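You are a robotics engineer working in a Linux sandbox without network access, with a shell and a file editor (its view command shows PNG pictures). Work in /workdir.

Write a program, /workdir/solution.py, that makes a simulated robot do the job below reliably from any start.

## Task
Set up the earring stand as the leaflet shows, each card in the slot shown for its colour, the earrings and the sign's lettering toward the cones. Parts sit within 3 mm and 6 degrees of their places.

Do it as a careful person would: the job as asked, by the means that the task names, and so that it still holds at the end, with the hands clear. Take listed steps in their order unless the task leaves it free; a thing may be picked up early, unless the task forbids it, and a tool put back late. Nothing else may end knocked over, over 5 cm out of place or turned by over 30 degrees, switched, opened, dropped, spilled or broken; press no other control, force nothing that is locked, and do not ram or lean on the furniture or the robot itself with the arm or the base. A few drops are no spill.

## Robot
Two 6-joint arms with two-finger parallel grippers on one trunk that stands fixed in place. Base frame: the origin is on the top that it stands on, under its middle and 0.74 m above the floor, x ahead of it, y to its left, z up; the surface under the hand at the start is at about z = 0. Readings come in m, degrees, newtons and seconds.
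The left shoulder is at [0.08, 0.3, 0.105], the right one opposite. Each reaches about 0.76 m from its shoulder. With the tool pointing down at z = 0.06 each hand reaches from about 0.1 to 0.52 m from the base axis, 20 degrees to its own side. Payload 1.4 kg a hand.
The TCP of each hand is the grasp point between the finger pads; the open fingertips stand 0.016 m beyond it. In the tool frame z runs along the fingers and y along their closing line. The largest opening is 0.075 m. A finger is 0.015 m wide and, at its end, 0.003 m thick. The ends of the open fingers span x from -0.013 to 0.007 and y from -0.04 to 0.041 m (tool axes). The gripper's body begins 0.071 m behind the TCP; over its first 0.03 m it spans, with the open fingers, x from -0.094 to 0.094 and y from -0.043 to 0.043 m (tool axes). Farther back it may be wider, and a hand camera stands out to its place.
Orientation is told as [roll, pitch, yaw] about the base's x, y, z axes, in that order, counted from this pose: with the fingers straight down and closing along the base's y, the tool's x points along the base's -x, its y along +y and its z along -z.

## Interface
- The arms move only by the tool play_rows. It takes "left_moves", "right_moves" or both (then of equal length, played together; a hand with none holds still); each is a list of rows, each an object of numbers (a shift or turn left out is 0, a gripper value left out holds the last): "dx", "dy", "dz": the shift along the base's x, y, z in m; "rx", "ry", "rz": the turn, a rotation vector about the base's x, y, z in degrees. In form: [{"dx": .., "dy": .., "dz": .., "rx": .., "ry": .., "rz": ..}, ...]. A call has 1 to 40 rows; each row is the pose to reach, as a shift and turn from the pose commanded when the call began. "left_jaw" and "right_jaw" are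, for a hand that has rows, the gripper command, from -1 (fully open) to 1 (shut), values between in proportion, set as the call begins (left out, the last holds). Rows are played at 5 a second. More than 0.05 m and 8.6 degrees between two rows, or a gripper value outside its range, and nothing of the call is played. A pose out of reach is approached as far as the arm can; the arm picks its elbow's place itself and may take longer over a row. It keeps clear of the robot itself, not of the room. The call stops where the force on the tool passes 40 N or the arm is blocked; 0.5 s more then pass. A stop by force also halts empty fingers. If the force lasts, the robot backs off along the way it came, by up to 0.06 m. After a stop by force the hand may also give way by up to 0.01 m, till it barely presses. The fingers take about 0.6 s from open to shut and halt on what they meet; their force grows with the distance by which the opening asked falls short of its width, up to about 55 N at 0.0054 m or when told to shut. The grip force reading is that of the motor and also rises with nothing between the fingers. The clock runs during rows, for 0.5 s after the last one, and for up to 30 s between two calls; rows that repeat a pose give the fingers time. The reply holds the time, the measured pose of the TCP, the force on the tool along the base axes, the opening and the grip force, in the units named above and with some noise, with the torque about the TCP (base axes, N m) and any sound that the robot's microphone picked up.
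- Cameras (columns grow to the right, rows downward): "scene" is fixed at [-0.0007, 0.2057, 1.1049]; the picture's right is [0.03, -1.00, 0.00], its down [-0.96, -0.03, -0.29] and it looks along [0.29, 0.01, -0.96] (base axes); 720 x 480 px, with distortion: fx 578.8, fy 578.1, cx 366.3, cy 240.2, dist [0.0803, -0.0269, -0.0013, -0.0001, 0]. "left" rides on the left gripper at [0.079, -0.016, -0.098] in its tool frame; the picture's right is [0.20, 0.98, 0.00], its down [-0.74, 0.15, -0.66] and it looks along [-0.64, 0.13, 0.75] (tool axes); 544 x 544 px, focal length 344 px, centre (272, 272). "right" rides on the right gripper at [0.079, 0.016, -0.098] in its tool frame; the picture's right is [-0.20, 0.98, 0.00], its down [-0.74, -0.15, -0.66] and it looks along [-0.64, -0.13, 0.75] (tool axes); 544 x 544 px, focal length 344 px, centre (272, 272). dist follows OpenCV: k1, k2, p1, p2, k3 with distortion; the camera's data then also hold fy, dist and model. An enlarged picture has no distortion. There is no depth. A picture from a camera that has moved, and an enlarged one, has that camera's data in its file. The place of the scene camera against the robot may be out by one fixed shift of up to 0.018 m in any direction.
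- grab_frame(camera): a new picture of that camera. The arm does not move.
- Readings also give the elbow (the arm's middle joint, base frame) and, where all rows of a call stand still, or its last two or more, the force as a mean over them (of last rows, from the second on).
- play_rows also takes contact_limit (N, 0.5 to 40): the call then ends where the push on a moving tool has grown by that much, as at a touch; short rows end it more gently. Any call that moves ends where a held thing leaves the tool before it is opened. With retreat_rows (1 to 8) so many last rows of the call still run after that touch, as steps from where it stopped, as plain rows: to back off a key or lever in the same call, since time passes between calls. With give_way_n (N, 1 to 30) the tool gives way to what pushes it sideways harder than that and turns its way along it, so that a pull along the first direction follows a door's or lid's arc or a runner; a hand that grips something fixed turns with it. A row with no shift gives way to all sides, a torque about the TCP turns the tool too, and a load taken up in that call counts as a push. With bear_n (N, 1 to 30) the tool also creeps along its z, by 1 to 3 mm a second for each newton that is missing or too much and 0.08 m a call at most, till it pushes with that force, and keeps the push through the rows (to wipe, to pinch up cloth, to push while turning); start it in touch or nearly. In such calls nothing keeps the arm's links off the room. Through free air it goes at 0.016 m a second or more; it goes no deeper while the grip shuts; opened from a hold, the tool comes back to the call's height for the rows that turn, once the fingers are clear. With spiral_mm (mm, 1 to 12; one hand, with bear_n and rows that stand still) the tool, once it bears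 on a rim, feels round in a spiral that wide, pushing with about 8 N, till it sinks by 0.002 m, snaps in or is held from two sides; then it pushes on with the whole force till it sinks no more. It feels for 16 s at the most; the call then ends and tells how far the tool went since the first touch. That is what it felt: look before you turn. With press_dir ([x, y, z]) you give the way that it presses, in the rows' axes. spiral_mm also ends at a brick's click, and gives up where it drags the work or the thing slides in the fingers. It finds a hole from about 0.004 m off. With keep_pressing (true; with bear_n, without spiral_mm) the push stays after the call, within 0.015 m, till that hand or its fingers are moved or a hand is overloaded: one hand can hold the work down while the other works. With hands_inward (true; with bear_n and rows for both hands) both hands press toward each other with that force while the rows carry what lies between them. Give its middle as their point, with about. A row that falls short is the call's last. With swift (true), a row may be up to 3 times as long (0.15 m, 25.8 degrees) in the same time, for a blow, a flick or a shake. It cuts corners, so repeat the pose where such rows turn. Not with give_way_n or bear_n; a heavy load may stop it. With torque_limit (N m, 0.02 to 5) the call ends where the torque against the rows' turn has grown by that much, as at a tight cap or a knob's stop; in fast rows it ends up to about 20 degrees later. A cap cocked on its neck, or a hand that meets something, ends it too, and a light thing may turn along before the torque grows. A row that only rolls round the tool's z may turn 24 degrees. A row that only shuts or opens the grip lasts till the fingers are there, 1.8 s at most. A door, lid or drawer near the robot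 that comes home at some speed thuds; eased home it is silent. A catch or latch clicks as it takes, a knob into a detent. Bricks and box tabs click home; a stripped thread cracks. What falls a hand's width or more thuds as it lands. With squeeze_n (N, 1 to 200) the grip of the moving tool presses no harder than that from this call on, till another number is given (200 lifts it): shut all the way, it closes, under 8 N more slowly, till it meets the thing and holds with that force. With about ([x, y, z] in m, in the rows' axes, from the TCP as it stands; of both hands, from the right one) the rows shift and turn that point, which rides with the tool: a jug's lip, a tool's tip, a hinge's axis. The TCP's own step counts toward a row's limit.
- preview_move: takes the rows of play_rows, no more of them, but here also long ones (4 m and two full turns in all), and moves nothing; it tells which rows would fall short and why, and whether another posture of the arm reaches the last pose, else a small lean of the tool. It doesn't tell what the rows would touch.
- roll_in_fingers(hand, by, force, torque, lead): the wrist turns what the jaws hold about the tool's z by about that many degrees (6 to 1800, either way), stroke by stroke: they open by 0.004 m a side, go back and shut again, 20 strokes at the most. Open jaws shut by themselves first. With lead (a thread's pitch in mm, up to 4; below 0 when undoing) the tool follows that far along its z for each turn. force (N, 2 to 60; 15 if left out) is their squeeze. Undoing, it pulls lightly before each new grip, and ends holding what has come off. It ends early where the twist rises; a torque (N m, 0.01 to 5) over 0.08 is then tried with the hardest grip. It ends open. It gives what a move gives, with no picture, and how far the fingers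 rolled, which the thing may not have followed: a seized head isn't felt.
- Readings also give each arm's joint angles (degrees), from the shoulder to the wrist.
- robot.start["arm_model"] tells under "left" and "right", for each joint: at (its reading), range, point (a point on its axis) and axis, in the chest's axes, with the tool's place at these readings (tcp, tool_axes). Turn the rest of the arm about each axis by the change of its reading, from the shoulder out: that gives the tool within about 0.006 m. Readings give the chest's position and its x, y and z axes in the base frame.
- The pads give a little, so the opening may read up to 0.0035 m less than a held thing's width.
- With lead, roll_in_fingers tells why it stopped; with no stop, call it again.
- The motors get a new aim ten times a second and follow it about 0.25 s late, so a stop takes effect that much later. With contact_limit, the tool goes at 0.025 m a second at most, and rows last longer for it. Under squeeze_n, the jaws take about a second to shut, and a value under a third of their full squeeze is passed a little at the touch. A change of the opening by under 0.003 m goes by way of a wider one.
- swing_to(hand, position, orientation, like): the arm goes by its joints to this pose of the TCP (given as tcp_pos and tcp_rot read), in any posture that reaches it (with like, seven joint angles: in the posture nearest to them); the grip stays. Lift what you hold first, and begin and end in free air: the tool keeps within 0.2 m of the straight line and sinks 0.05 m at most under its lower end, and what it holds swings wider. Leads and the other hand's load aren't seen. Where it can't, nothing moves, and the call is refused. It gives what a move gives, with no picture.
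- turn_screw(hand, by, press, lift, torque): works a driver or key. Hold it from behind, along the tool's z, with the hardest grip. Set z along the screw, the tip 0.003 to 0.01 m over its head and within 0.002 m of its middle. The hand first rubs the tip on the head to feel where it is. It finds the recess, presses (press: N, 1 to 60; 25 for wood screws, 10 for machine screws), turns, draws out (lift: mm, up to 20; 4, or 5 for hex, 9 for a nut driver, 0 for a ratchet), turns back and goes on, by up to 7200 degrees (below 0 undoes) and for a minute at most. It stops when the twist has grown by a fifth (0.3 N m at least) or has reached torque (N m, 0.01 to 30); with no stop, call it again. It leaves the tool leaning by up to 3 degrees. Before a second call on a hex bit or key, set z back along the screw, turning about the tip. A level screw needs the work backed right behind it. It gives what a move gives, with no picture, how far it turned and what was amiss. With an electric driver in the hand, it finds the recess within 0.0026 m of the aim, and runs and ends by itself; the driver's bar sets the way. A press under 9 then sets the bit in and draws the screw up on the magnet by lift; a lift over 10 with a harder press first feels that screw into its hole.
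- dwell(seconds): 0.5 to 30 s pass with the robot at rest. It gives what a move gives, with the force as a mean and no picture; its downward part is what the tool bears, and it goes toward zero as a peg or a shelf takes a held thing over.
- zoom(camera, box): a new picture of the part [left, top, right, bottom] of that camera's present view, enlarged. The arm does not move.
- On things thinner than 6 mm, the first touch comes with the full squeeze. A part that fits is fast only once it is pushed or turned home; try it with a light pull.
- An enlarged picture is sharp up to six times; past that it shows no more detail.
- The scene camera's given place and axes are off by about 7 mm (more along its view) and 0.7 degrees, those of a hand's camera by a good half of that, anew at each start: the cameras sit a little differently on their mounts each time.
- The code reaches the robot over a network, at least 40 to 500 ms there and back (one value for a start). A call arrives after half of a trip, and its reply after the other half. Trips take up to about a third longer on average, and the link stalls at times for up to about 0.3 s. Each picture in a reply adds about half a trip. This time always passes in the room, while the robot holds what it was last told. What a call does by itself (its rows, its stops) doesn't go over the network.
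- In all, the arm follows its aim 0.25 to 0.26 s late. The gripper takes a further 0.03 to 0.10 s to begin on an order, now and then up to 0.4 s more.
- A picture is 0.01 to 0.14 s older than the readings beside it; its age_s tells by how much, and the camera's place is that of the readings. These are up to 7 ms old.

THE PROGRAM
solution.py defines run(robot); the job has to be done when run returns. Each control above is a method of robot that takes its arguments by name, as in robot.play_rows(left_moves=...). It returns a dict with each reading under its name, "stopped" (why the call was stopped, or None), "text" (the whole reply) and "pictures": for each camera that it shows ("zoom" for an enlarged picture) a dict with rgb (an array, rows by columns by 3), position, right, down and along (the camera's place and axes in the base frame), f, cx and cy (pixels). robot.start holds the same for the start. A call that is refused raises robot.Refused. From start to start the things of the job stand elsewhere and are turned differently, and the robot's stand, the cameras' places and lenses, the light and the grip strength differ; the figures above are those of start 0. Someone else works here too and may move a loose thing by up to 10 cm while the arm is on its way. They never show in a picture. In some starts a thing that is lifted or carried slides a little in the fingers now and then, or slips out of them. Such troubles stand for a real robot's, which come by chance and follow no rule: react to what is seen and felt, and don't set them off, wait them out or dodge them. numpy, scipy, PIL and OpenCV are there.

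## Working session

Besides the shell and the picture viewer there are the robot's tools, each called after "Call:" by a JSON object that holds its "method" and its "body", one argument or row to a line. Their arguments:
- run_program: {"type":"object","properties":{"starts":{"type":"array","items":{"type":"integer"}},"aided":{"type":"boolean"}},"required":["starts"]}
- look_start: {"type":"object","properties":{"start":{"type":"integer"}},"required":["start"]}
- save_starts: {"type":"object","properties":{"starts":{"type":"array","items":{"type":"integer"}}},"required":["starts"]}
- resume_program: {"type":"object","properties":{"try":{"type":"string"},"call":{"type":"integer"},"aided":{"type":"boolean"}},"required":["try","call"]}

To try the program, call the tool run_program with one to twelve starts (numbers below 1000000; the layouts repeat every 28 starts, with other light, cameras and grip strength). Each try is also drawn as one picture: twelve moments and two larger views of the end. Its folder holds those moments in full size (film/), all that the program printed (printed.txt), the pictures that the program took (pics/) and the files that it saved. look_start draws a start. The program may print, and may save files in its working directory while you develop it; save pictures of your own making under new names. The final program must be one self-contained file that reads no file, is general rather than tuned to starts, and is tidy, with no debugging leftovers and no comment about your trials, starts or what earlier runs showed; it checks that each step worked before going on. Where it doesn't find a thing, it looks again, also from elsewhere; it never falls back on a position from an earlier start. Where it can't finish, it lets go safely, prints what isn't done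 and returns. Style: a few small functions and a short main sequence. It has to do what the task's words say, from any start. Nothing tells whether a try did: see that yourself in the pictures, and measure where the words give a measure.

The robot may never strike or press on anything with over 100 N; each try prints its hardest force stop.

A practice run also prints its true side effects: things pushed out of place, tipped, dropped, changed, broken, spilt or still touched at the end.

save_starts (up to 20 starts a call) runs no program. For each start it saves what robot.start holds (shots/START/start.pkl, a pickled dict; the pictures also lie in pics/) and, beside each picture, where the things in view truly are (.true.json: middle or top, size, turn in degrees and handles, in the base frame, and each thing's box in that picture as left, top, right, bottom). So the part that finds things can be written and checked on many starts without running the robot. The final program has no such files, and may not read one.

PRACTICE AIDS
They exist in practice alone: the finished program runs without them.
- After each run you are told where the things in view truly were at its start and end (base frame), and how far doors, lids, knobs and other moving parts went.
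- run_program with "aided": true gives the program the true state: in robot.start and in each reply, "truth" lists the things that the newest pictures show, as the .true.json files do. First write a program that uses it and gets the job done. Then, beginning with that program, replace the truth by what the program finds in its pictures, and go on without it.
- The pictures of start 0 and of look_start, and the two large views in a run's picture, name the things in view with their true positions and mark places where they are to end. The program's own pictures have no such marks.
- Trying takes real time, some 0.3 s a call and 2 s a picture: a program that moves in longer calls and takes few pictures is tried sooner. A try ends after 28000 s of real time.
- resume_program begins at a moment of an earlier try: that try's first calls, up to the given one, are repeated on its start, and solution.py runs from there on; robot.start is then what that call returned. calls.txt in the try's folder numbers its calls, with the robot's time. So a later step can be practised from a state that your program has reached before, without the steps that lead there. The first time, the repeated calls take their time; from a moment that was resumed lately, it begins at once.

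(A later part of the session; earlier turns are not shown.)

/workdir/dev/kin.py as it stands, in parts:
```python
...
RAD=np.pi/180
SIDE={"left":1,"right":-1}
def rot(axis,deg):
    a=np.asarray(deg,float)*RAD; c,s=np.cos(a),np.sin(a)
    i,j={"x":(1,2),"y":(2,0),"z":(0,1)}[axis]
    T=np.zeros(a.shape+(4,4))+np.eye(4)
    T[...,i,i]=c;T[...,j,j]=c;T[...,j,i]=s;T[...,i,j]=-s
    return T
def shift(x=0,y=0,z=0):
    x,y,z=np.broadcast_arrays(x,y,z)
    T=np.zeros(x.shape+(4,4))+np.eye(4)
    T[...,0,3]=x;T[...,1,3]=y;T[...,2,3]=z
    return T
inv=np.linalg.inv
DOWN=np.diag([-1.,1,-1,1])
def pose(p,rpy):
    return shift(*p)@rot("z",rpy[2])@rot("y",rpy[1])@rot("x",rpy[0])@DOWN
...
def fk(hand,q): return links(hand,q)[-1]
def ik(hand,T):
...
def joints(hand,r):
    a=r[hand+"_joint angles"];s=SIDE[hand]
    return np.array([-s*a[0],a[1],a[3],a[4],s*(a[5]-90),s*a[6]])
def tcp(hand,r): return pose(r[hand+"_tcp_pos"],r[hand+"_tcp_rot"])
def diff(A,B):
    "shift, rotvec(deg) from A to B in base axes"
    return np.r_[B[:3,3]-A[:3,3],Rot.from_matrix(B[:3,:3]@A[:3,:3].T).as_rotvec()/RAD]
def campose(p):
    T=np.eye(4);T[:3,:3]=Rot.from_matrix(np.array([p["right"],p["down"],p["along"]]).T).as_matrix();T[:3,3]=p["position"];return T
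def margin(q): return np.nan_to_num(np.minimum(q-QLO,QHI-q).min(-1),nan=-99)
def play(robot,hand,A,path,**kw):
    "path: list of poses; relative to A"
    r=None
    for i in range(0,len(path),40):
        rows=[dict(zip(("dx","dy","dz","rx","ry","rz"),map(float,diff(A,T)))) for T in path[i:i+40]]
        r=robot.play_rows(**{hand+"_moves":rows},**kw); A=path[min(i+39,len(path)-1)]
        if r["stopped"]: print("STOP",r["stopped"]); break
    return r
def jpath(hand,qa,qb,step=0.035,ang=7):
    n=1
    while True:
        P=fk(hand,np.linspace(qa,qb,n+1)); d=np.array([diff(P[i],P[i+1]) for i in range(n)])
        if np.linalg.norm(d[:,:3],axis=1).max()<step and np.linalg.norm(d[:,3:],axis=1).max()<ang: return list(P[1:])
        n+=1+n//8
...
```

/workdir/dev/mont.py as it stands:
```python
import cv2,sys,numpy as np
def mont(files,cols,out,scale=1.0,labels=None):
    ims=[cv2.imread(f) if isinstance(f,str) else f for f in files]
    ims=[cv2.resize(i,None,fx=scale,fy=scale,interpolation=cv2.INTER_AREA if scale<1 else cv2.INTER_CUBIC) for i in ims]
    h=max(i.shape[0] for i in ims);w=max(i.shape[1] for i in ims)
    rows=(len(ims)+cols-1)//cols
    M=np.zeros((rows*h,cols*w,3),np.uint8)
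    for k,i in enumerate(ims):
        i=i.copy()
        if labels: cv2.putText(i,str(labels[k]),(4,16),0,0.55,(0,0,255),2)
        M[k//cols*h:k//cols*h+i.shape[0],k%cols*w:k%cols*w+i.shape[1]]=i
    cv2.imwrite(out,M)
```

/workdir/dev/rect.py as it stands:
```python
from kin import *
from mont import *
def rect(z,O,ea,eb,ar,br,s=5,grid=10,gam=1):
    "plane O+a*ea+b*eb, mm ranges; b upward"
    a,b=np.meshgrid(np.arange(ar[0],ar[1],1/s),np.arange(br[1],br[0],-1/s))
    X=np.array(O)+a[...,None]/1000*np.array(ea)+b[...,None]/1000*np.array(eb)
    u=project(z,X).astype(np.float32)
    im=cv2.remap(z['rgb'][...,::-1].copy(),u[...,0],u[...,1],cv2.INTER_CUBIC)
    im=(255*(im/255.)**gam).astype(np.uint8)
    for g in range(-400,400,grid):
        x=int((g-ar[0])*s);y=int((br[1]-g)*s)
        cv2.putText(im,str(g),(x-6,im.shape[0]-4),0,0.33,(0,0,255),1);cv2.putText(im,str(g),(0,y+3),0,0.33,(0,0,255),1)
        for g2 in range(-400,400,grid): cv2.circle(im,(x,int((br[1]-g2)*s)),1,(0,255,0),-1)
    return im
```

View /workdir/v/a.png

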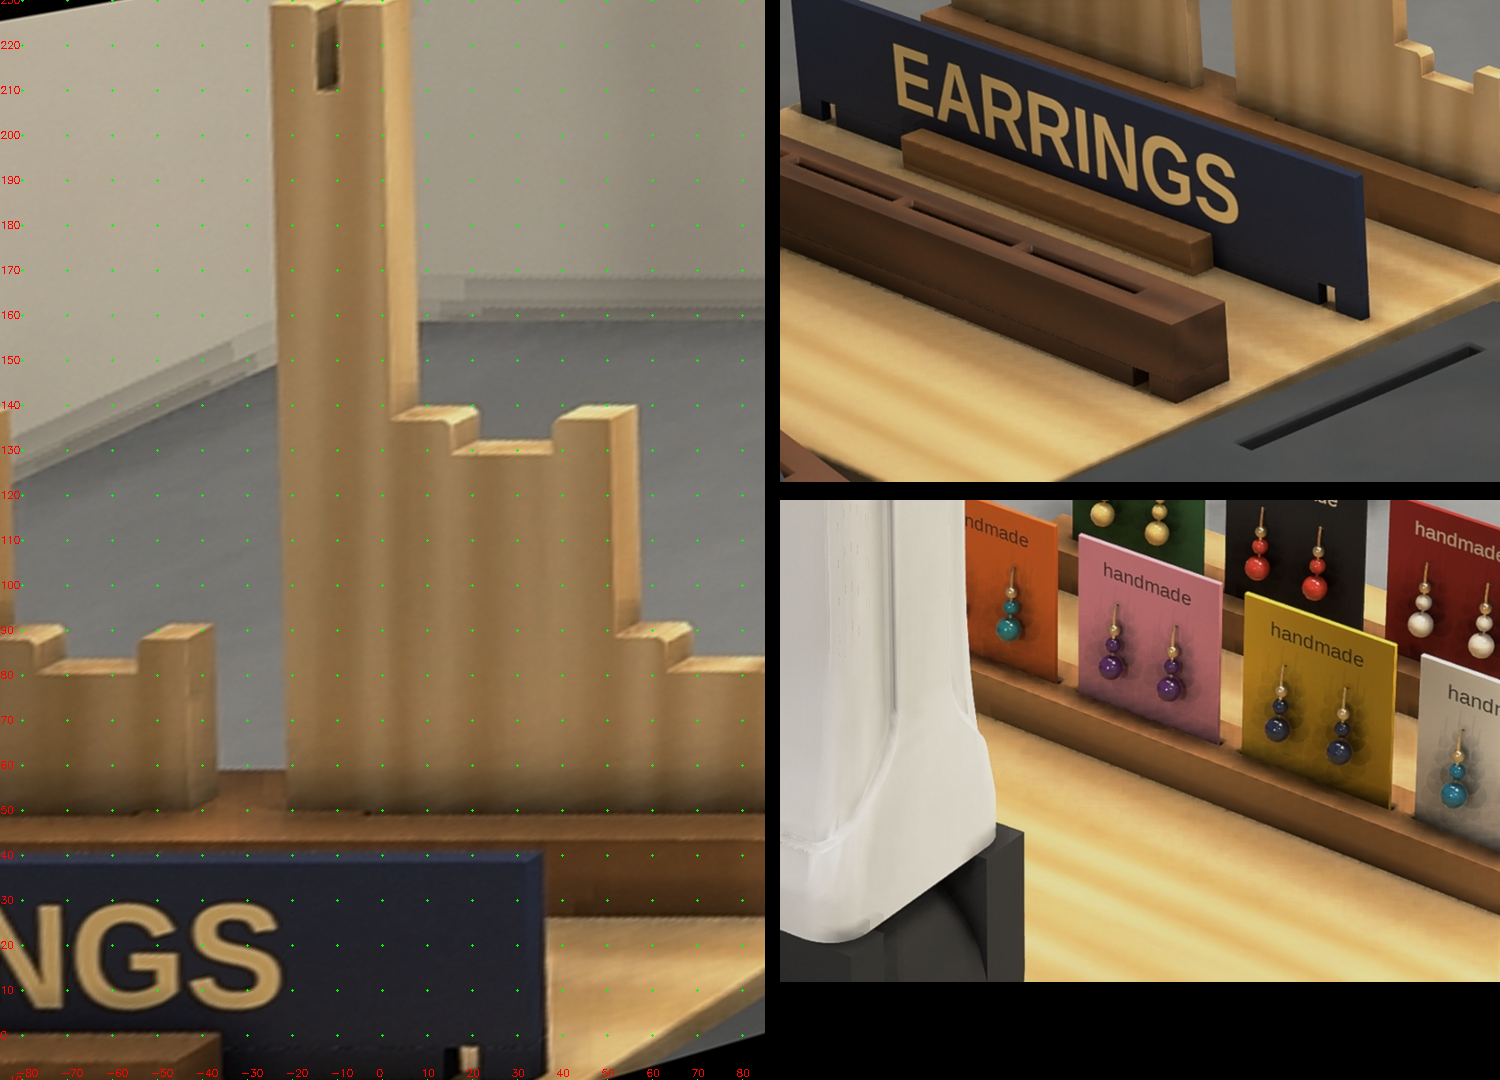

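```bash
cd /workdir/dev; cat > e3.py <<'E'
import pickle
def run(robot):
    r=robot.start;out=[];tr={t['name']:t for t in r['truth']}
    Q={h:joints(h,r) for h in SIDE};rng=np.random.default_rng(1)
    CAM={h:inv(tcp(h,r))@campose(r['pictures'][h]) for h in SIDE}
    def goq(h,q2):
        nonlocal r
        P=jpath(h,Q[h],q2);r=play(robot,h,fk(h,Q[h]),P+[P[-1]]*2);Q[h]=q2
    def shot(h,tag):
        out.append((h,tag,Q[h].copy(),{k:v for k,v in r.items() if k not in('pictures','truth')},robot.grab_frame(camera=h)['pictures'][h]))
    def safe(h,q,zmin):
        T=fk(h,q);P=(T[...,None,:,:]@np.array([[0,.04,.016,1],[0,-.04,.016,1],[.1,0,-.1,1],[-.1,.06,-.05,1],[-.1,-.06,-.05,1],[-.044,0,-.2,1]])[...,None])[...,:3,0]
        ok=(P[...,2]>zmin)&(P[...,0]<0.45+np.maximum(0,P[...,2]-0.1)*0.3)&((P[...,0]<0.38)|(P[...,1]<0.17)|(P[...,2]>0.26))&(P[...,0]>0.1)
        return ok.all(-1)
    def view(h,X,d0,d1,zmin=0.095):
        for it in range(200):
            n=4000
            T=shift(*(X+rng.uniform([-.2,-.2,0.05],[.2,.2,.3],(n,3))).T)@rot('z',rng.uniform(-180,180,n))@rot('y',rng.uniform(-50,30,n))@rot('x',rng.uniform(-35,35,n))@DOWN
            q=ik(h,T);c=(inv(T@CAM[h])@np.r_[X,1])[:,:3]
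            ok=(margin(q)>6)&(c[:,2]>d0)&(c[:,2]<d1)&(abs(c[:,0])<0.15*c[:,2])&(c[:,1]<-0.1*c[:,2])&(c[:,1]>-0.4*c[:,2])
            for k in np.flatnonzero(ok):
                if safe(h,np.linspace(Q[h],q[k],20),zmin-0.02).all() and safe(h,q[k],zmin): return q[k]
    goq('left',ik('left',pose([0.3,0.2,0.2],[0,-20,-20])))
    P=np.array(tr['slate plinth']['centre'])
    for i in range(22):
        q=view('left',P,0.18,0.36)
        if q is not None: goq('left',q);shot('left','plinth')
    goq('left',ik('left',pose([0.28,0.12,0.12],[0,-10,-40])));shot('left','step')
    for ax in range(3):
        for d in [1]*10+[-1]*14+[1]*4:
            v=np.zeros(3);v[ax]=d*0.001
            r=robot.play_rows(left_moves=[dict(zip(('dx','dy','dz'),v))]*2)
            out.append(('left','fine',v,{k:v for k,v in r.items() if k not in('pictures','truth')},robot.grab_frame(camera='left')['pictures']['left'] if len(out)%2 else None))
    for X in ([0.31,0.26,0.03],[0.377,0.26,0.04],[0.447,0.29,0.08],[0.447,0.32,0.18],[0.4,0.36,0.05]):
        for i in range(2):
            q=view('left',np.array(X),0.14,0.28)
            if q is not None: goq('left',q);shot('left','parts')
    goq('left',ik('left',pose([0.25,0.4,0.22],[0,-25,20])))
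    goq('right',ik('right',pose([0.3,-0.25,0.2],[0,-20,20])))
    for i in range(14):
        q=view('right',P,0.18,0.36)
        if q is not None: goq('right',q);shot('right','plinth')
    for X in ([0.33,-0.2,0.03],[0.33,-0.32,0.03],[0.155,-0.084,0.027]):
        for i in range(2):
            q=view('right',np.array(X),0.14,0.25,0.1)
            if q is not None: goq('right',q);shot('right','cards')
    pickle.dump(out,open('e3.pkl','wb'))
E
cat kin.py e3.py > ../solution.py
```

```text
(no output)
```

Call:
{"method": "run_program", "body": {
  "starts": [9],
  "aided": true
}}

```text
start 9: the program ran to its end; ended at 320 s after 235 calls; force stops 0; side effects: none; picture: runs/007_start9/film.png
truly, at the start (base frame, m): slate plinth middle [0.294, 0.043, 0.018], turned -92.0 degrees; stepped side middle [0.447, 0.43, 0.112], turned 0.0 degrees; slotted rail middle [0.309, 0.355, 0.022], turned -90.0 degrees; ring cone middle [0.155, -0.084, 0.027], turned 11.0 degrees; stepped side middle [0.447, 0.286, 0.112], turned 0.0 degrees; slotted rail middle [0.192, 0.347, 0.019], turned 79.0 degrees; ring cone middle [0.461, -0.146, 0.036], turned 123.0 degrees; red display card middle [0.408, -0.288, 0.044], turned -90.0 degrees; white display card middle [0.328, -0.344, 0.044], turned -90.0 degrees; green display card middle [0.408, -0.176, 0.044], turned -90.0 degrees; pink display card middle [0.328, -0.232, 0.044], turned -90.0 degrees; yellow display card middle [0.328, -0.288, 0.044], turned -90.0 degrees; blue display card middle [0.408, -0.344, 0.044], turned -90.0 degrees; orange display card middle [0.328, -0.176, 0.044], turned -90.0 degrees; black display card middle [0.408, -0.232, 0.044], turned -90.0 degrees; earring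 sign middle [0.377, 0.355, 0.033], turned -90.0 degrees
truly, at the end (base frame, m): slate plinth middle [0.294, 0.043, 0.018], turned -92.0 degrees; stepped side middle [0.447, 0.43, 0.112], turned 0.0 degrees; slotted rail middle [0.309, 0.355, 0.022], turned -90.0 degrees; ring cone middle [0.155, -0.084, 0.027], turned 11.0 degrees; stepped side middle [0.447, 0.286, 0.112], turned 0.0 degrees; slotted rail middle [0.192, 0.347, 0.019], turned 79.0 degrees; ring cone middle [0.461, -0.146, 0.036], turned 123.0 degrees; red display card middle [0.408, -0.288, 0.044], turned -90.0 degrees; green display card middle [0.408, -0.176, 0.044], turned -90.0 degrees; blue display card middle [0.408, -0.344, 0.044], turned -90.0 degrees; orange display card middle [0.328, -0.176, 0.044], turned -90.0 degrees; black display card middle [0.408, -0.232, 0.044], turned -90.0 degrees; earring sign middle [0.377, 0.355, 0.033], turned -90.0 degrees; rail board middle [0.339, 0.355, 0.014], turned -90.0 degrees; card board middle [0.339, -0.26, 0.012], turned -90.0 degrees; earring stand leaflet middle [0.602, 0.025, 0.133], turned -88.0 degrees
```

```bash
cd /workdir/dev; python3 - <<'E'
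from rect import *
import pickle
np.set_printoptions(precision=2,suppress=True,linewidth=150)
o=pickle.load(open('../runs/007_start9/e3.pkl','rb'))
from collections import Counter
print(Counter((x[0],x[1]) for x in o))
E=np.array([np.r_[joints(x[0],x[3])-x[2]] for x in o if x[1]!='fine'])
print('joint err mean',E.mean(0),'std',E.std(0));print(E[:8])
F=np.array([x[3][x[0]+'_wrist_force'] for x in o if x[1]!='fine']);print('F',F.mean(0),F.std(0),abs(F).max(0))
c=np.zeros(3);T0=None
for i,x in enumerate(o):
    if x[1]=='step':T0=tcp('left',x[3]);q0=joints('left',x[3]);print(q0)
    if x[1]=='fine':
        c+=x[2]
        if x[4] is not None: print(c*1000,diff(T0,tcp('left',x[3]))*[1e3,1e3,1e3,1,1,1],x[3]['left_wrist_force'])
S=[x for x in o if x[1] in('parts','cards')]
mont([x[4]['rgb'][::-1,::-1,::-1] for x in S],4,'../v/a.png',0.85,[i for i,x in enumerate(o) if x[1] in('parts','cards')])
E
```

```text
Counter({('left', 'fine'): 84, ('left', 'plinth'): 22, ('right', 'plinth'): 14, ('left', 'parts'): 10, ('right', 'cards'): 6, ('left', 'step'): 1})
joint err mean [-0.02  0.31 -0.55  0.33  0.1   0.16] std [0.33 0.65 0.88 0.62 0.5  0.47]
[[-0.03 -0.18 -0.07  0.25 -0.19  0.15]
 [-0.12 -0.06 -0.15  0.22  0.24 -0.17]
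 [ 0.3   0.06  0.21 -0.18 -0.32  0.05]
 [-0.11 -0.05 -0.17  0.04  0.18 -0.11]
 [-0.17  0.36 -0.33  0.63  0.01  0.6 ]
 [-0.25 -0.36  0.27 -0.13 -0.02 -0.07]
 [ 0.03  0.08 -0.16  0.43  0.17 -0.27]
 [-0.17 -0.07 -0.14  0.25  0.02  0.34]]
F [ 0.03 -0.07  0.05] [0.63 0.62 0.54] [1.6 1.6 1.7]
[-39.4   2.8 102.   65.   -0.1  -0.5]
[1. 0. 0.] [ 1.3  -0.2  -0.1   0.01 -0.14  0.02] [-0.5, 0.7, -0.7]
[3. 0. 0.] [ 3.    0.3   0.    0.01 -0.14  0.02] [-1.6, 0.6, -0.6]
[5. 0. 0.] [ 4.7   0.    0.    0.01 -0.14  0.02] [-0.6, 0.5, -0.3]
[7. 0. 0.] [ 6.9   0.6   1.1   0.15 -0.13  0.04] [0.2, 0.8, -0.8]
[9. 0. 0.] [ 9.5   0.8   0.7   0.09 -0.2   0.04] [-0.6, -0.4, -1.0]
[9. 0. 0.] [10.5   0.1   0.9   0.09 -0.2   0.04] [-0.6, 0.2, -0.2]
[7. 0. 0.] [ 9.2   0.3   0.5   0.15 -0.13 -0.06] [0.3, -0.3, 0.0]
[5. 0. 0.] [ 7.6   0.6   0.9   0.22 -0.05 -0.07] [0.6, -0.4, 0.5]
[3. 0. 0.] [ 5.5   0.9   0.6   0.34  0.1  -0.07] [1.6, 1.2, 1.1]
[1. 0. 0.] [ 3.1   1.1  -0.1   0.27  0.17 -0.08] [1.3, -0.2, 1.6]
[-1.  0.  0.] [ 0.9   0.7  -0.2   0.27  0.17 -0.08] [0.9, 0.1, 0.3]
[-3.  0.  0.] [-1.5   0.   -0.2   0.19  0.23 -0.1 ] [0.5, -0.8, -0.4]
[-3.  0.  0.] [-2.9   0.5  -0.1   0.19  0.23 -0.  ] [0.1, -0.1, 0.5]
[-1.  0.  0.] [-1.    0.1   0.8   0.06  0.08 -0.  ] [-1.0, 0.6, -0.4]
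[0. 1. 0.] [-0.1   1.1   0.9   0.14  0.01  0.02] [-0.1, 0.8, -0.7]
[0. 3. 0.] [ 0.2   3.1  -0.2   0.27  0.17  0.02] [1.3, -0.3, 0.3]
[0. 5. 0.] [ 0.5   5.5  -0.4   0.27  0.17  0.02] [0.2, -0.6, -0.3]
[0. 7. 0.] [ 0.7   8.1  -0.3   0.34  0.1   0.03] [1.3, 0.0, -0.4]
[0. 9. 0.] [ 0.3   9.7  -0.4   0.34  0.1   0.03] [0.0, 0.0, 0.4]
[0. 9. 0.] [ 0.8  10.4  -0.3   0.41  0.18  0.03] [0.4, -1.2, -0.5]
[0. 7. 0.] [ 0.7   9.2   0.3   0.28  0.03 -0.07] [-0.4, 0.1, 0.6]
[0. 5. 0.] [ 0.5   7.5   0.1   0.28  0.03 -0.07] [0.6, 1.2, -0.5]
[0. 3. 0.] [ 0.8   4.5   0.9   0.14  0.01 -0.08] [-0.1, 0.7, -0.9]
[0. 1. 0.] [ 0.7   2.1   0.9   0.14  0.01 -0.08] [0.1, 0.7, -0.7]
[ 0. -1.  0.] [ 0.5  -0.4   0.9   0.06  0.08 -0.  ] [0.4, 0.1, 0.6]
[ 0. -3.  0.] [ 0.5 -2.4  1.   0.  -0.  -0.1] [0.2, -0.1, 0.8]
[ 0. -3.  0.] [ 0.6  -2.5   1.   -0.08  0.06 -0.02] [1.1, 0.6, -0.1]
[ 0. -1.  0.] [ 1.   -1.5   0.9   0.06  0.08 -0.  ] [-0.2, -1.1, -0.4]
[0. 0. 1.] [ 1.   -0.3   0.5   0.13  0.15  0.  ] [0.3, -0.5, 0.8]
[0. 0. 3.] [0.3  1.1  1.8  0.26 0.31 0.  ] [0.1, 0.3, -0.5]
[0. 0. 5.] [0.2  0.7  3.7  0.26 0.31 0.  ] [-0.2, 0.3, -0.2]
[0. 0. 7.] [0.9  0.3  7.1  0.13 0.15 0.  ] [-0.1, 0.4, 0.3]
[0. 0. 9.] [ 0.3   0.4   9.    0.19  0.23 -0.1 ] [0.4, 0.0, 0.7]
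[0. 0. 9.] [-0.2   0.4   9.5   0.19  0.23 -0.1 ] [1.0, -0.3, 0.4]
[0. 0. 7.] [0.6  0.5  8.7  0.13 0.15 0.  ] [-0.5, 0.4, 0.0]
[0. 0. 5.] [ 0.3   0.4   5.5   0.19  0.23 -0.  ] [0.7, 0.9, 0.6]
[0. 0. 3.] [0.7  0.3  4.   0.13 0.15 0.  ] [0.6, 0.5, -0.7]
[0. 0. 1.] [ 0.6   0.6   2.1   0.19  0.23 -0.1 ] [0.1, 0.1, 0.1]
[ 0.  0. -1.] [ 0.6   0.5   0.7   0.19  0.23 -0.1 ] [-0.2, -0.2, 0.1]
[ 0.  0. -3.] [ 0.7   0.6  -1.6   0.13  0.15 -0.1 ] [-0.2, 0.0, 0.3]
[ 0.  0. -3.] [ 0.9   0.7  -1.8   0.06  0.08 -0.  ] [0.2, -0.6, 0.0]
[ 0.  0. -1.] [ 0.2   1.1  -1.2   0.19  0.23 -0.  ] [-1.2, 0.3, -0.5]
```

View /workdir/v/a.png

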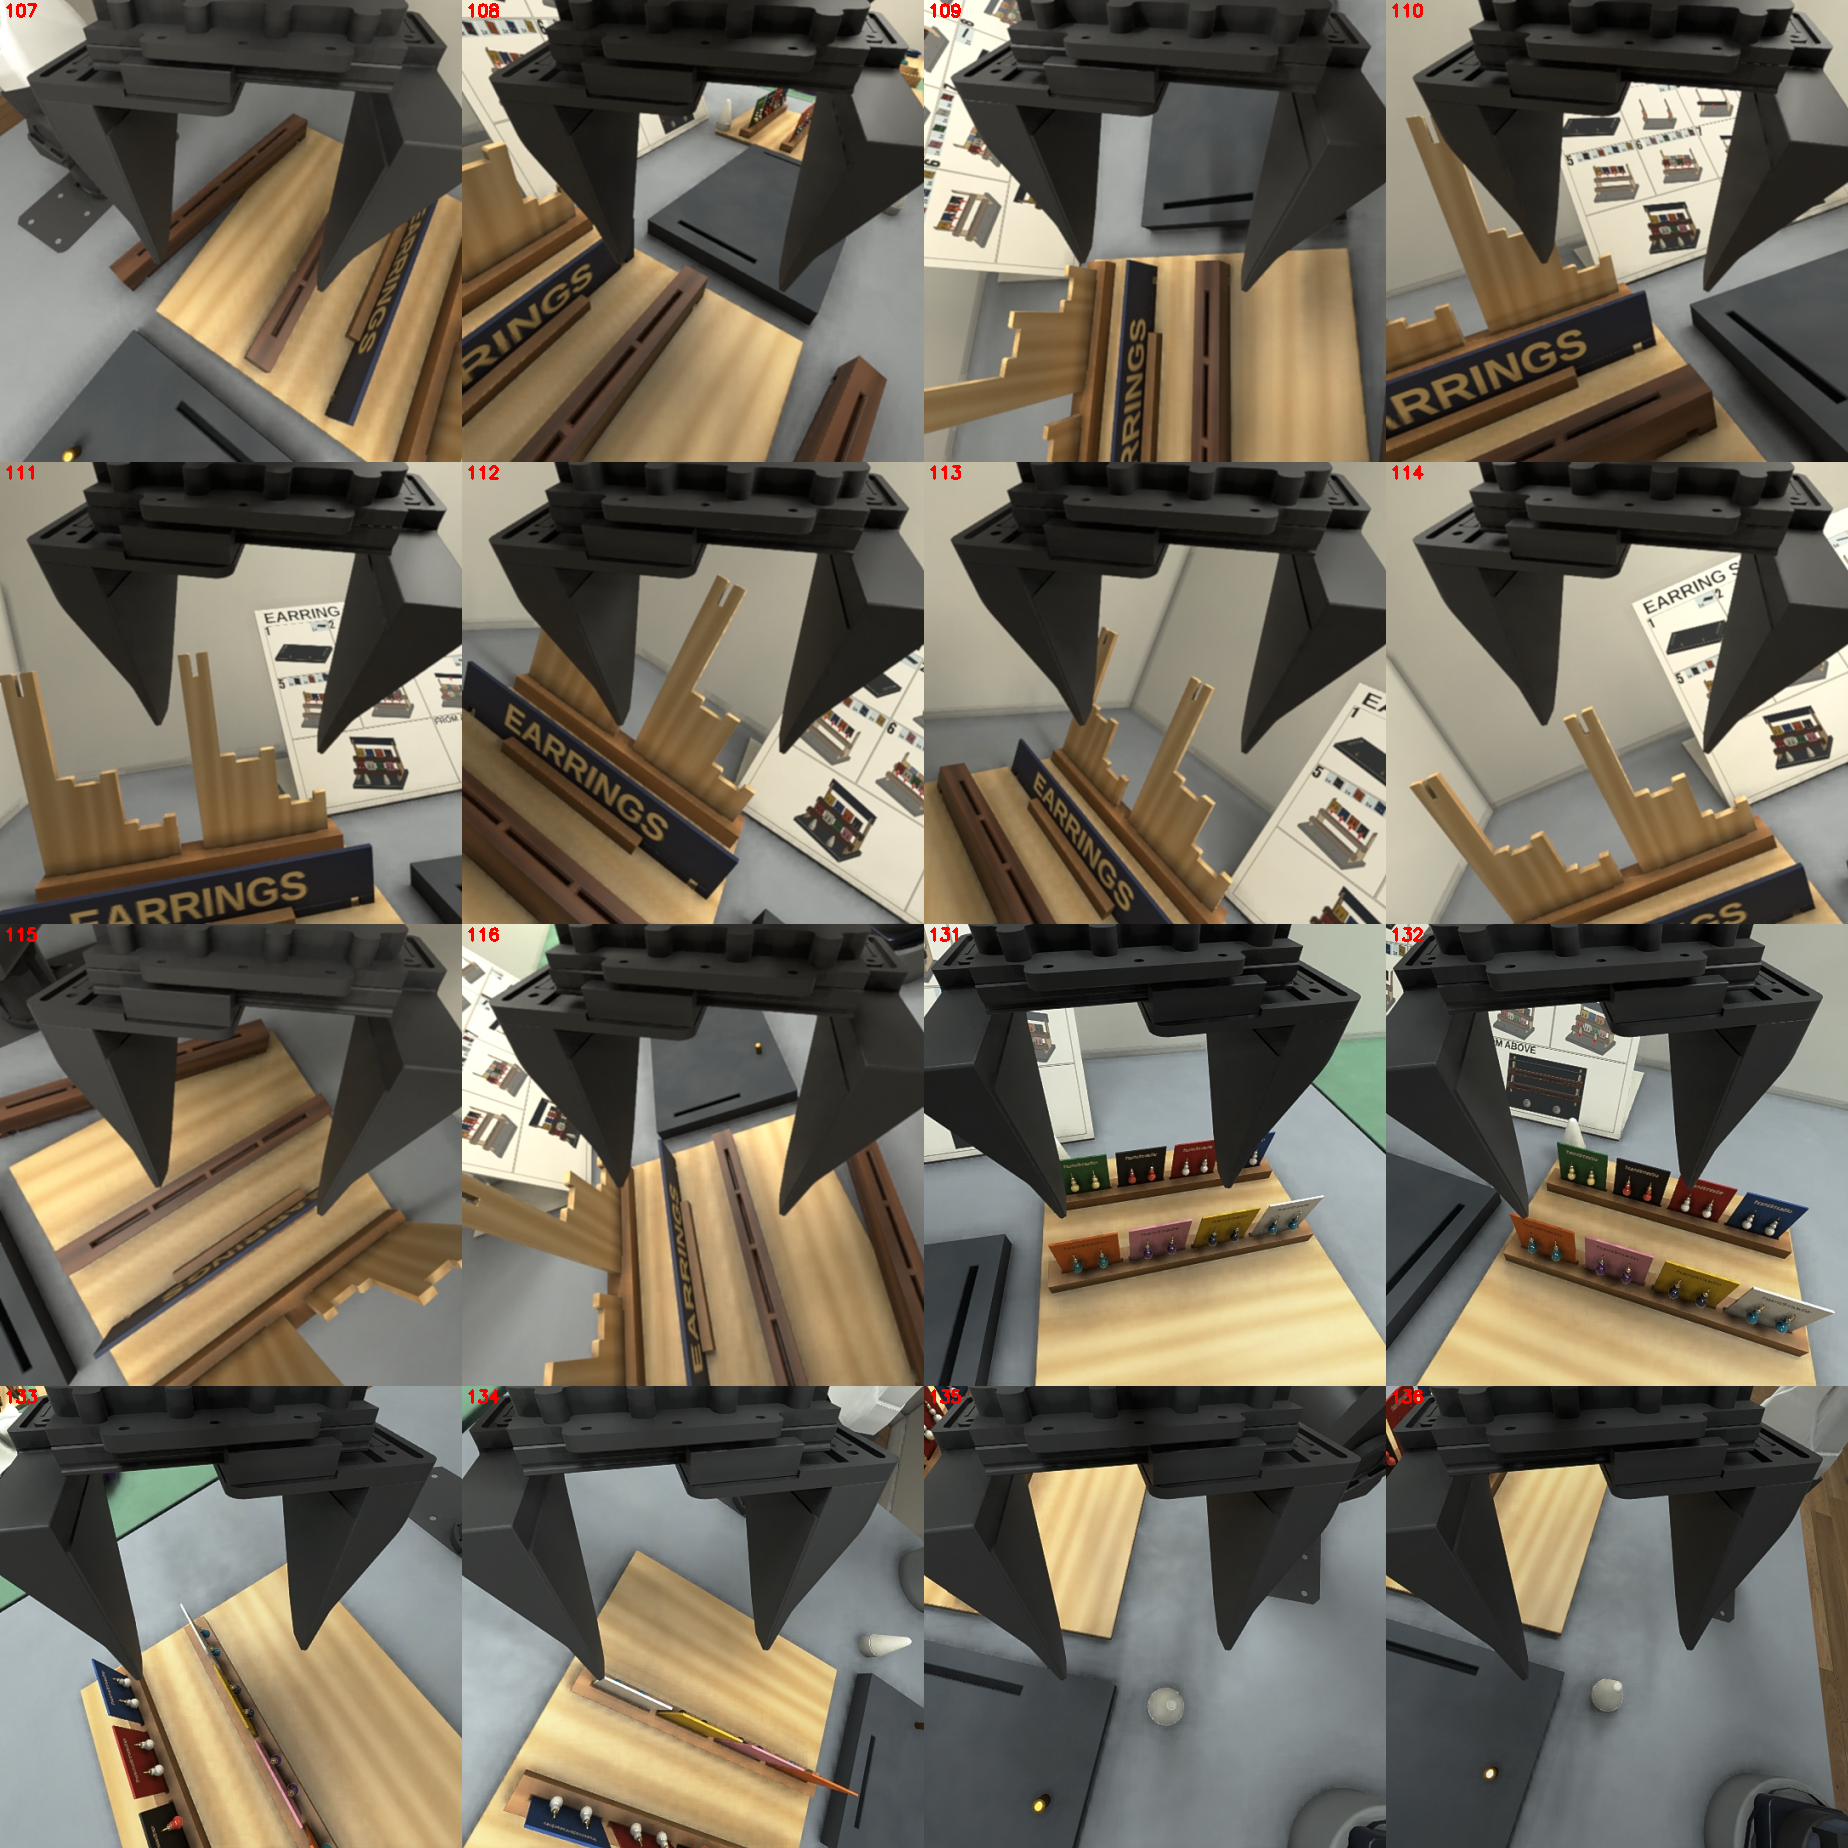

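```bash
cd /workdir/dev; cat > vis.py <<'E'
from kin import *
from scipy.spatial import ConvexHull
MM=1e-3
def apply(T,P): return P@np.swapaxes(T[...,:3,:3],-1,-2)+T[...,None,:3,3]
def twist(v):
    v=np.asarray(v,float);T=shift(v[...,0],v[...,1],v[...,2])
    T[...,:3,:3]=Rot.from_rotvec(v[...,3:].reshape(-1,3)).as_matrix().reshape(v.shape[:-1]+(3,3));return T
def untwist(T): return np.r_[T[:3,3],Rot.from_matrix(T[:3,:3]).as_rotvec()]
def box(x,y,z): return np.array([(a,b,c) for a in x for b in y for c in z],float)
def carve(x,y,z,*cuts):
    pieces=[np.array([x,y,z],float)]
    for cut in cuts:
        rest=[]
        for p in pieces:
            if any(p[k,0]>=cut[k][1] or p[k,1]<=cut[k][0] for k in range(3)): rest.append(p);continue
            for k in (2,1,0):
                for s in (0,1):
                    if (cut[k][s]-p[k,s])*(1-2*s)>0:
                        q=p.copy();q[k,1-s]=p[k,s]=cut[k][s];rest.append(q)
        pieces=rest
    return [box(*p) for p in pieces]
def lathe(profile,x=0,y=0,n=20):
    a=np.arange(n)*2*np.pi/n
    return np.array([(x+r*np.cos(t),y+r*np.sin(t),z) for r,z in profile for t in a])
def span(c,w): return (c-w/2,c+w/2)
class Shape:
    def __init__(s,*groups):
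        planes,s.starts,colours,edges=[],[],[],[];s.pieces=[]
        for colour,pieces in groups:
            for pts in pieces:
                pts=np.asarray(pts,float)*MM;h=ConvexHull(pts);s.pieces.append(pts)
                eq=np.unique(h.equations.round(6)+0.0,axis=0)
                s.starts.append(len(planes));planes+=list(eq);colours+=[colour]*len(eq)
                for i,near in enumerate(h.neighbors):
                    for k,j in enumerate(near):
                        if j>i and h.equations[i,:3]@h.equations[j,:3]<0.9999:
                            edges.append([*pts[np.delete(h.simplices[i],k)],h.equations[i,:3],h.equations[j,:3]])
        s.planes,s.colours,s.edges=np.array(planes,np.float32),np.array(colours,float),np.array(edges)
        s.owner=np.searchsorted(s.starts,np.arange(len(planes)),'right')-1
        P=np.vstack(s.pieces);s.lo,s.hi=P.min(0),P.max(0);s.mid=(s.lo+s.hi)/2
    def cast(s,o,D):
        t=np.full(len(D),np.inf);face=np.zeros(len(D),int)
        with np.errstate(all='ignore'):
            a,b=(s.lo-o)/D,(s.hi-o)/D
            k=np.flatnonzero(np.maximum(np.minimum(a,b).max(1),0)<=np.maximum(a,b).min(1))
            if len(k):
                slope=s.planes[:,:3]@D[k].T.astype(np.float32)+np.float32(1e-12);hit=-(s.planes@np.r_[o,1]).astype(np.float32)[:,None]/slope
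                front=np.where(slope<0,hit,-np.inf);enter=np.maximum.reduceat(front,s.starts)
                leave=np.minimum.reduceat(np.where(slope>0,hit,np.inf),s.starts)
                enter[(enter>leave)|(enter<0)]=np.inf
                t[k]=enter.min(0);face[k]=np.where(s.owner[:,None]==enter.argmin(0),front,-np.inf).argmax(0)
        return t,face
class Cam:
    def __init__(c,pic):
        c.rgb=pic['rgb'];c.f=pic['f'];c.c=np.array([pic['cx'],pic['cy']])-0.5;c.T=campose(pic)
        c.img=c.rgb.astype(np.float32);c.size=np.array(c.rgb.shape[1::-1])
    def pix(c,P): return c.f*P[...,:2]/np.maximum(P[...,2:],1e-3)+c.c
    def rays(c,u): return np.c_[(u-c.c)/c.f,np.ones(len(u))]
    def at(c,img,u): return cv2.remap(img,u.astype(np.float32),None,cv2.INTER_LINEAR,borderMode=cv2.BORDER_REPLICATE)
    def inside(c,u,m=3): return ((u>=m)&(u<c.size-1-m)).all(-1)
def render(cam,T,scene,u):
    "scene: list of (shape,pose). -> depth, index, colour, normal"
    D=cam.rays(u);depth=np.full(len(u),np.inf);who=np.full(len(u),-1);col=np.full((len(u),3),np.nan);nor=np.zeros((len(u),3))
    for i,(shape,X) in enumerate(scene):
        M=inv(X)@T;t,f=shape.cast(M[:3,3],D@M[:3,:3].T);k=t<depth
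        depth[k]=t[k];who[k]=i;col[k]=shape.colours[f[k]];nor[k]=shape.planes[f[k],:3]@X[:3,:3].T
    return depth,who,col*(0.72+0.28*nor[:,2:]),nor
def outline(cam,T,scene,ids,gap=7):
    "visible edge samples of scene[ids]: camera-frame points, image normals, owner, local dir"
    P,D,W=[],[],[]
    for i in ids:
        shape,X=scene[i];M=inv(T)@X;e=shape.edges;eye=inv(M)[:3,3]
        f1,f2=[((eye-e[:,0])*e[:,k]).sum(1)>0 for k in (2,3)]
        e=e[np.where((e[:,2]*e[:,3]).sum(1)<0.8,f1|f2,f1!=f2)]
        a,b=apply(M,e[:,0]),apply(M,e[:,1])
        n=np.linalg.norm(b-a,axis=1)*cam.f/np.maximum((a+b)[:,2]/2,0.1)/gap
        n=np.floor(n+(np.arange(len(n))*0.618)%1).astype(int);k=np.repeat(np.arange(len(n)),n)
        t=(np.arange(len(k))-(np.cumsum(n)-n)[k]+0.5)/n[k]
        P.append(a[k]+t[:,None]*(b-a)[k]);D.append((b-a)[k]);W.append(np.full(len(k),i))
    P,D,W=np.vstack(P),np.vstack(D),np.concatenate(W)
    u=cam.pix(P);k=(P[:,2]>0.02)&cam.inside(u);P,D,W,u=P[k],D[k],W[k],u[k]
    t=D[:,:2]*P[:,2:]-P[:,:2]*D[:,2:];N=t[:,::-1]*[1,-1]/(np.linalg.norm(t,axis=1,keepdims=True)+1e-12)
    if not len(P): return P,N,W,D
    d,who,col,nor=[np.split(v,2) for v in render(cam,T,scene,np.vstack([u+0.05*N,u-0.05*N]))]
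    near=np.minimum(*d);z=P[:,2]
    with np.errstate(invalid='ignore'):
        k=(abs(near-z)<0.001)&((abs(d[0]-d[1])>0.001)|((nor[0]*nor[1]).sum(1)<0.8)|(abs(col[0]-col[1]).sum(1)>30))
    return P[k],N[k],W[k],D[k]
def contrast(cam,T,scene,P,N,d):
    u=cam.pix(P);a,b=np.split(np.log(render(cam,T,scene,np.vstack([u+d*N,u-d*N]))[2]+15),2)
    return np.nan_to_num(a-b)
def jac(cam,P,M):
    "d pixel / d twist (twist in frame M, given in camera axes): N,2,6"
    R=M[:3,:3];G=np.concatenate([np.broadcast_to(R.T,(len(P),3,3)),np.cross(R.T[None],(P-M[:3,3])[:,None])],1)
    return (cam.f*(G[...,:2]-G[...,2:]*(P[:,:2]/P[:,2:])[:,None])/P[:,2,None,None]).transpose(0,2,1)
def agree(o,e):
    size=np.linalg.norm(e,axis=-1);sure=np.clip(size/0.5-0.3,0,1);unit=(e/(size[:,None]+1e-9)).astype(np.float32)
    mag=np.sqrt(np.einsum('...k,...k',o,o));along=np.einsum('...nk,nk->...n',o,unit)
    return sure*np.clip(along,-0.05,None)/(mag+0.15+0.2*size)+(1-sure)*0.4*mag/(mag+0.2)
def moved(scene,ids,X): return [(s,X@T) if i in ids else (s,T) for i,(s,T) in enumerate(scene)]
def search(cam,T,scene,ids,F,sigma,rng,n=2500):
    "best rigid move of scene[ids]: twist in frame F"
    P,N,W,_=outline(cam,T,scene,ids)
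    if len(P)<8: return np.zeros(6)
    k=rng.permutation(len(P))[:260];P,N=P[k],N[k]
    M=inv(T)@F;L=apply(inv(M),P).astype(np.float32);J=jac(cam,P,M)*sigma
    Jn=np.einsum('ni,nij->nj',N,J);A=Jn.T@Jn/len(P)
    d=np.clip(np.sqrt(np.trace(A))/3,1.5,9);Z=rng.normal(size=(n,6));Z[0]=0
    while True:
        e=contrast(cam,T,scene,P,N,d);img=np.log(cv2.GaussianBlur(cam.img,(0,0),0.4*d)+15)
        step=np.linalg.cholesky(inv(np.eye(6)*2+A/(0.7*d)**2))
        for _ in range(2):
            u=cam.pix(apply((M@twist(Z*sigma)).astype(np.float32),L))
            s=np.where(cam.inside(u,0),agree(cam.at(img,u+d*N)-cam.at(img,u-d*N),e),0.15).mean(1)-0.003*(Z*Z).sum(1)
            top=Z[np.argsort(-s)[:30]]
            Z=np.vstack([top,top[(rng.random(500)**2*30).astype(int)]+rng.normal(size=(500,6))@step.T])
        if d<=1.5: return top[0]*sigma
        d=max(1.5,d*0.6)
def measure(cam,T,scene,ids,reach=3,gap=7):
    P,N,W,D=outline(cam,T,scene,ids,gap)
    if not len(P): return P,N,W,D,np.zeros(0),np.zeros(0),np.zeros(0)
    e=contrast(cam,T,scene,P,N,1.5);u=cam.pix(P);t=np.arange(-reach-1.5,reach+1.6,0.5)
    prof=sum(cam.at(cam.img,u+t[:,None,None]*N+s*N[:,::-1]*[1,-1]) for s in (-2,0,2))/3
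    g=(prof[4:]-prof[:-4])/(prof.mean(0)+15);t=t[2:-2]
    size=np.linalg.norm(e,axis=1);mag=np.linalg.norm(g,axis=2)
    s=np.where(size>0.4,np.einsum('tnk,nk->tn',g,e)/(size+1e-9),mag)
    peak=(s[1:-1]>=s[2:])&(s[1:-1]>s[:-2])
    k=(np.where(peak,s[1:-1],0)*np.exp(-0.5*(t[1:-1,None]/reach*1.5)**2)).argmax(0)+1;i=np.arange(len(P))
    a,b,c=s[k-1,i],s[k,i],s[k+1,i]
    r=t[k]+0.25*(c-a)/np.maximum(2*b-a-c,1e-6)
    w=np.where(peak[k-1,i],np.clip((b-0.04)/0.2,0,1),0)
    return P,N,W,D,np.where(w>0,r,0),w,size
def refine(cam,T,scene,ids,F,sigma,v,rounds=2):
    for it in range(rounds):
        X=F@twist(v)@inv(F);P,N,W,D,r,w,size=measure(cam,T,moved(scene,ids,X),ids,3 if it==0 else 2)
        if len(P)<4: return v,0,np.zeros((6,6))
        J=np.einsum('ni,nij->nj',N,jac(cam,P,inv(T)@F@shift(*v[:3])))*sigma;dz=np.zeros(6)
        for c in (2,1.2,0.8,0.6):
            k=w/(1+((r-J@dz)/c)**2)**2;H=(J.T*k)@J
            dz=np.linalg.solve(H+np.eye(6),(J.T*k)@r-v/np.maximum(sigma,1e-9))
        v=v+dz*sigma
    good=np.clip(size/0.5,0.2,1)
    return v,(good*(w>0.2)*(abs(r-J@dz)<1)).sum()/good.sum(),H/np.outer(sigma+1e-9,sigma+1e-9)
def fit(cam,T,scene,ids,F,sigma,rng=np.random.default_rng(0)):
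    sigma=np.array(sigma,float)*[MM,MM,MM,RAD,RAD,RAD]
    v,q,H=refine(cam,T,scene,ids,F,sigma,search(cam,T,scene,ids,F,sigma,rng))
    return F@twist(v)@inv(F),q,H
def draw(cam,T,scene,ids,s=2):
    im=cv2.resize((255*(cam.rgb[...,::-1]/255.)**0.7).astype(np.uint8),None,fx=s,fy=s,interpolation=cv2.INTER_CUBIC)
    P,N,W,D,r,w,size=measure(cam,T,scene,ids,gap=5)
    for u,a,b in zip(cam.pix(P),r,w):
        cv2.circle(im,tuple(int(x) for x in ((u+0.5)*s-0.5)*16),18,(0,255,0) if b>0.2 and abs(a)<1 else (0,0,255),-1,cv2.LINE_AA,4)
    return im
E
cat > shapes.py <<'E'
from vis import *
SLATE,OAK,BEECH,WALNUT,TEAK,NAVY,BRASS,CHALK,GREY,BLACK=(70,75,82),(215,175,115),(235,195,135),(125,88,72),(175,122,82),(45,50,75),(200,160,50),(225,222,212),(145,150,160),(55,55,55)
PLINTH=Shape((SLATE,carve(span(0,280),span(0,184),(0,20),*[(span(x,7.5),(-22,68),(2,20)) for x in (-120,120)])),(BRASS,[lathe([(4,20),(4,36)],x,-62,12) for x in (-56,56)]))
SIDEP=Shape((OAK,carve(span(0,6),span(0,122),(0,182),((-9,9),(-61,36),(88,182)),((-9,9),(-61,-13),(40,182)),((-9,9),span(11,23.5),(81,182)),((-9,9),span(-37,23.5),(33,182)),((-9,9),span(48.5,5),(164,182)))+[box(span(0,6),span(0,88),(-19,0))]))
RAIL=Shape((WALNUT,carve(span(0,270),span(0,22),(0,26),*[(span(x,7.5),(-20,20),(0,7)) for x in (-120,120)],*[(span(x,51),span(0,4),(15,26)) for x in (-84,-28,28,84)])))
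SIGN=Shape((NAVY,carve(span(0,270),span(0,4),(0,48),*[(span(x,7.5),(-20,20),(0,8)) for x in (-120,120)])))
CONE=Shape((CHALK,[lathe([(14,0),(14,14),(4,54)])]))
RAILBOARD=Shape((BEECH,[box(span(0,260),span(0,260),(0,9))]),(TEAK,[box(span(0,270),span(108,26),(9,29)),box(span(0,130),(28,35.5),(9,21)),box(span(0,130),(40.5,48),(9,21))]))
CARDBOARD=Shape((BEECH,[box(span(0,260),span(0,260),(0,9))]),(TEAK,sum([carve(span(0,244),span(y,18),(9,23),*[(span(x,51),span(y,4),(12,23)) for x in (-84,-28,28,84)]) for y in (-9,71)],[])))
CARDCOL=dict(yellow=(220,190,40),blue=(40,85,165),orange=(230,115,45),black=(45,45,45),red=(175,45,45),white=(235,232,222),green=(50,125,60),pink=(235,150,190))
CARDS={k:Shape((c,[box(span(0,48),span(0,1.6),(0,64))])) for k,c in CARDCOL.items()}
TABLE=Shape((GREY,[box((-300,750),(-900,900),(-30,0))]))
def fingers(op):
    P=[]
    for s in (1,-1):
        f=lambda pts:np.array(pts,float)*[1,s,1]+[0,s*op*500,0]
        P+=[f([(x,y,16) for x in (-6,7) for y in (0,3)]+[(x,y,-12) for x in (-32,7) for y in (0,7)]),
            f([(x,y,-12) for x in (-32,7) for y in (0,7)]+[(x,y,-52) for x in (-85,7) for y in (0,24)]),f(box((-95,7),(0,25),(-52,-64))),f(box((-44,7) if s==1 else (-95,-44),(-40,25),(-60,-70)))]
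    return Shape((BLACK,P+[box((-94,7),(-43,43),(-88,-68)),lathe([(29,-88),(29,-190)],-44,0,10)]))
def onfloor(c,yaw,z=0): return shift(c[0],c[1],z)@rot('z',yaw)
E
cat > s9.py <<'E'
from shapes import *
from mont import *
import pickle,time
np.set_printoptions(precision=2,suppress=True,linewidth=170)
o=pickle.load(open('../runs/007_start9/e3.pkl','rb'))
def scene9():
    S=[(PLINTH,onfloor((0.294,0.043),-92)),(RAILBOARD,onfloor((0.339,0.355),-90)),(CARDBOARD,onfloor((0.339,-0.26),-90)),(SIDEP,onfloor((0.447,0.43),0,0.030)),(SIDEP,onfloor((0.447,0.286),0,0.030)),
     (RAIL,onfloor((0.309,0.355),-90,0.009)),(SIGN,onfloor((0.377,0.355),-90,0.009)),(CONE,onfloor((0.155,-0.084),0))]
    for i,c in enumerate('orange pink yellow white green black red blue'.split()):
        S.append((CARDS[c],onfloor((0.33+0.08*(i//4),-0.176-0.056*(i%4)),-90,0.012)@rot('x',4)))
    S+=[(CONE,onfloor((0.461,-0.146),0,0.009)),(RAIL,shift(0.192,0.347,0.019)@rot('z',79)@shift(z=-0.013)),(TABLE,np.eye(4))]
    return S
E
python3 - <<'E'
from s9 import *
ims=[];G=fingers(0.075)
for i in (0,3,109,111,120,131):
    h,tag,q,r,pic=o[i];cam=Cam(pic);S=scene9();ids=list(range(16));t=time.time()
    Tt=tcp(h,r);S.append((G,Tt))
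    X,ql,H=fit(cam,cam.T,S,ids,Tt,[6,6,6,3,3,3])
    print(i,ql,untwist(inv(Tt)@inv(X)@Tt)*[1e3,1e3,1e3,57.3,57.3,57.3],time.time()-t)
    ims.append(draw(cam,cam.T,moved(S,ids,X),ids+[len(S)-1],1.2))
mont(ims,3,'../v/a.png')
E
```

```text
0 0.4827391827603399 [ 1.08 -8.29  3.24 -0.14  3.97  1.21] 1.094102382659912
3 0.49033562659744084 [ 2.62  3.71 -1.54 -1.5   1.2  -0.41] 0.942650556564331
109 0.6332663878172 [ 6.31  4.99 -1.44 -0.38  2.36  1.09] 1.0154907703399658
111 0.6747713995252139 [10.27  1.09 -1.01  0.26  0.27 -0.17] 0.8896446228027344
120 0.6720501061756641 [ 5.53 -4.98 -3.58 -1.01 -0.08  0.56] 0.8644819259643555
131 0.5362672426359638 [ 7.26 -5.52 -3.92 -0.17 -0.07  0.31] 0.9839258193969727
```

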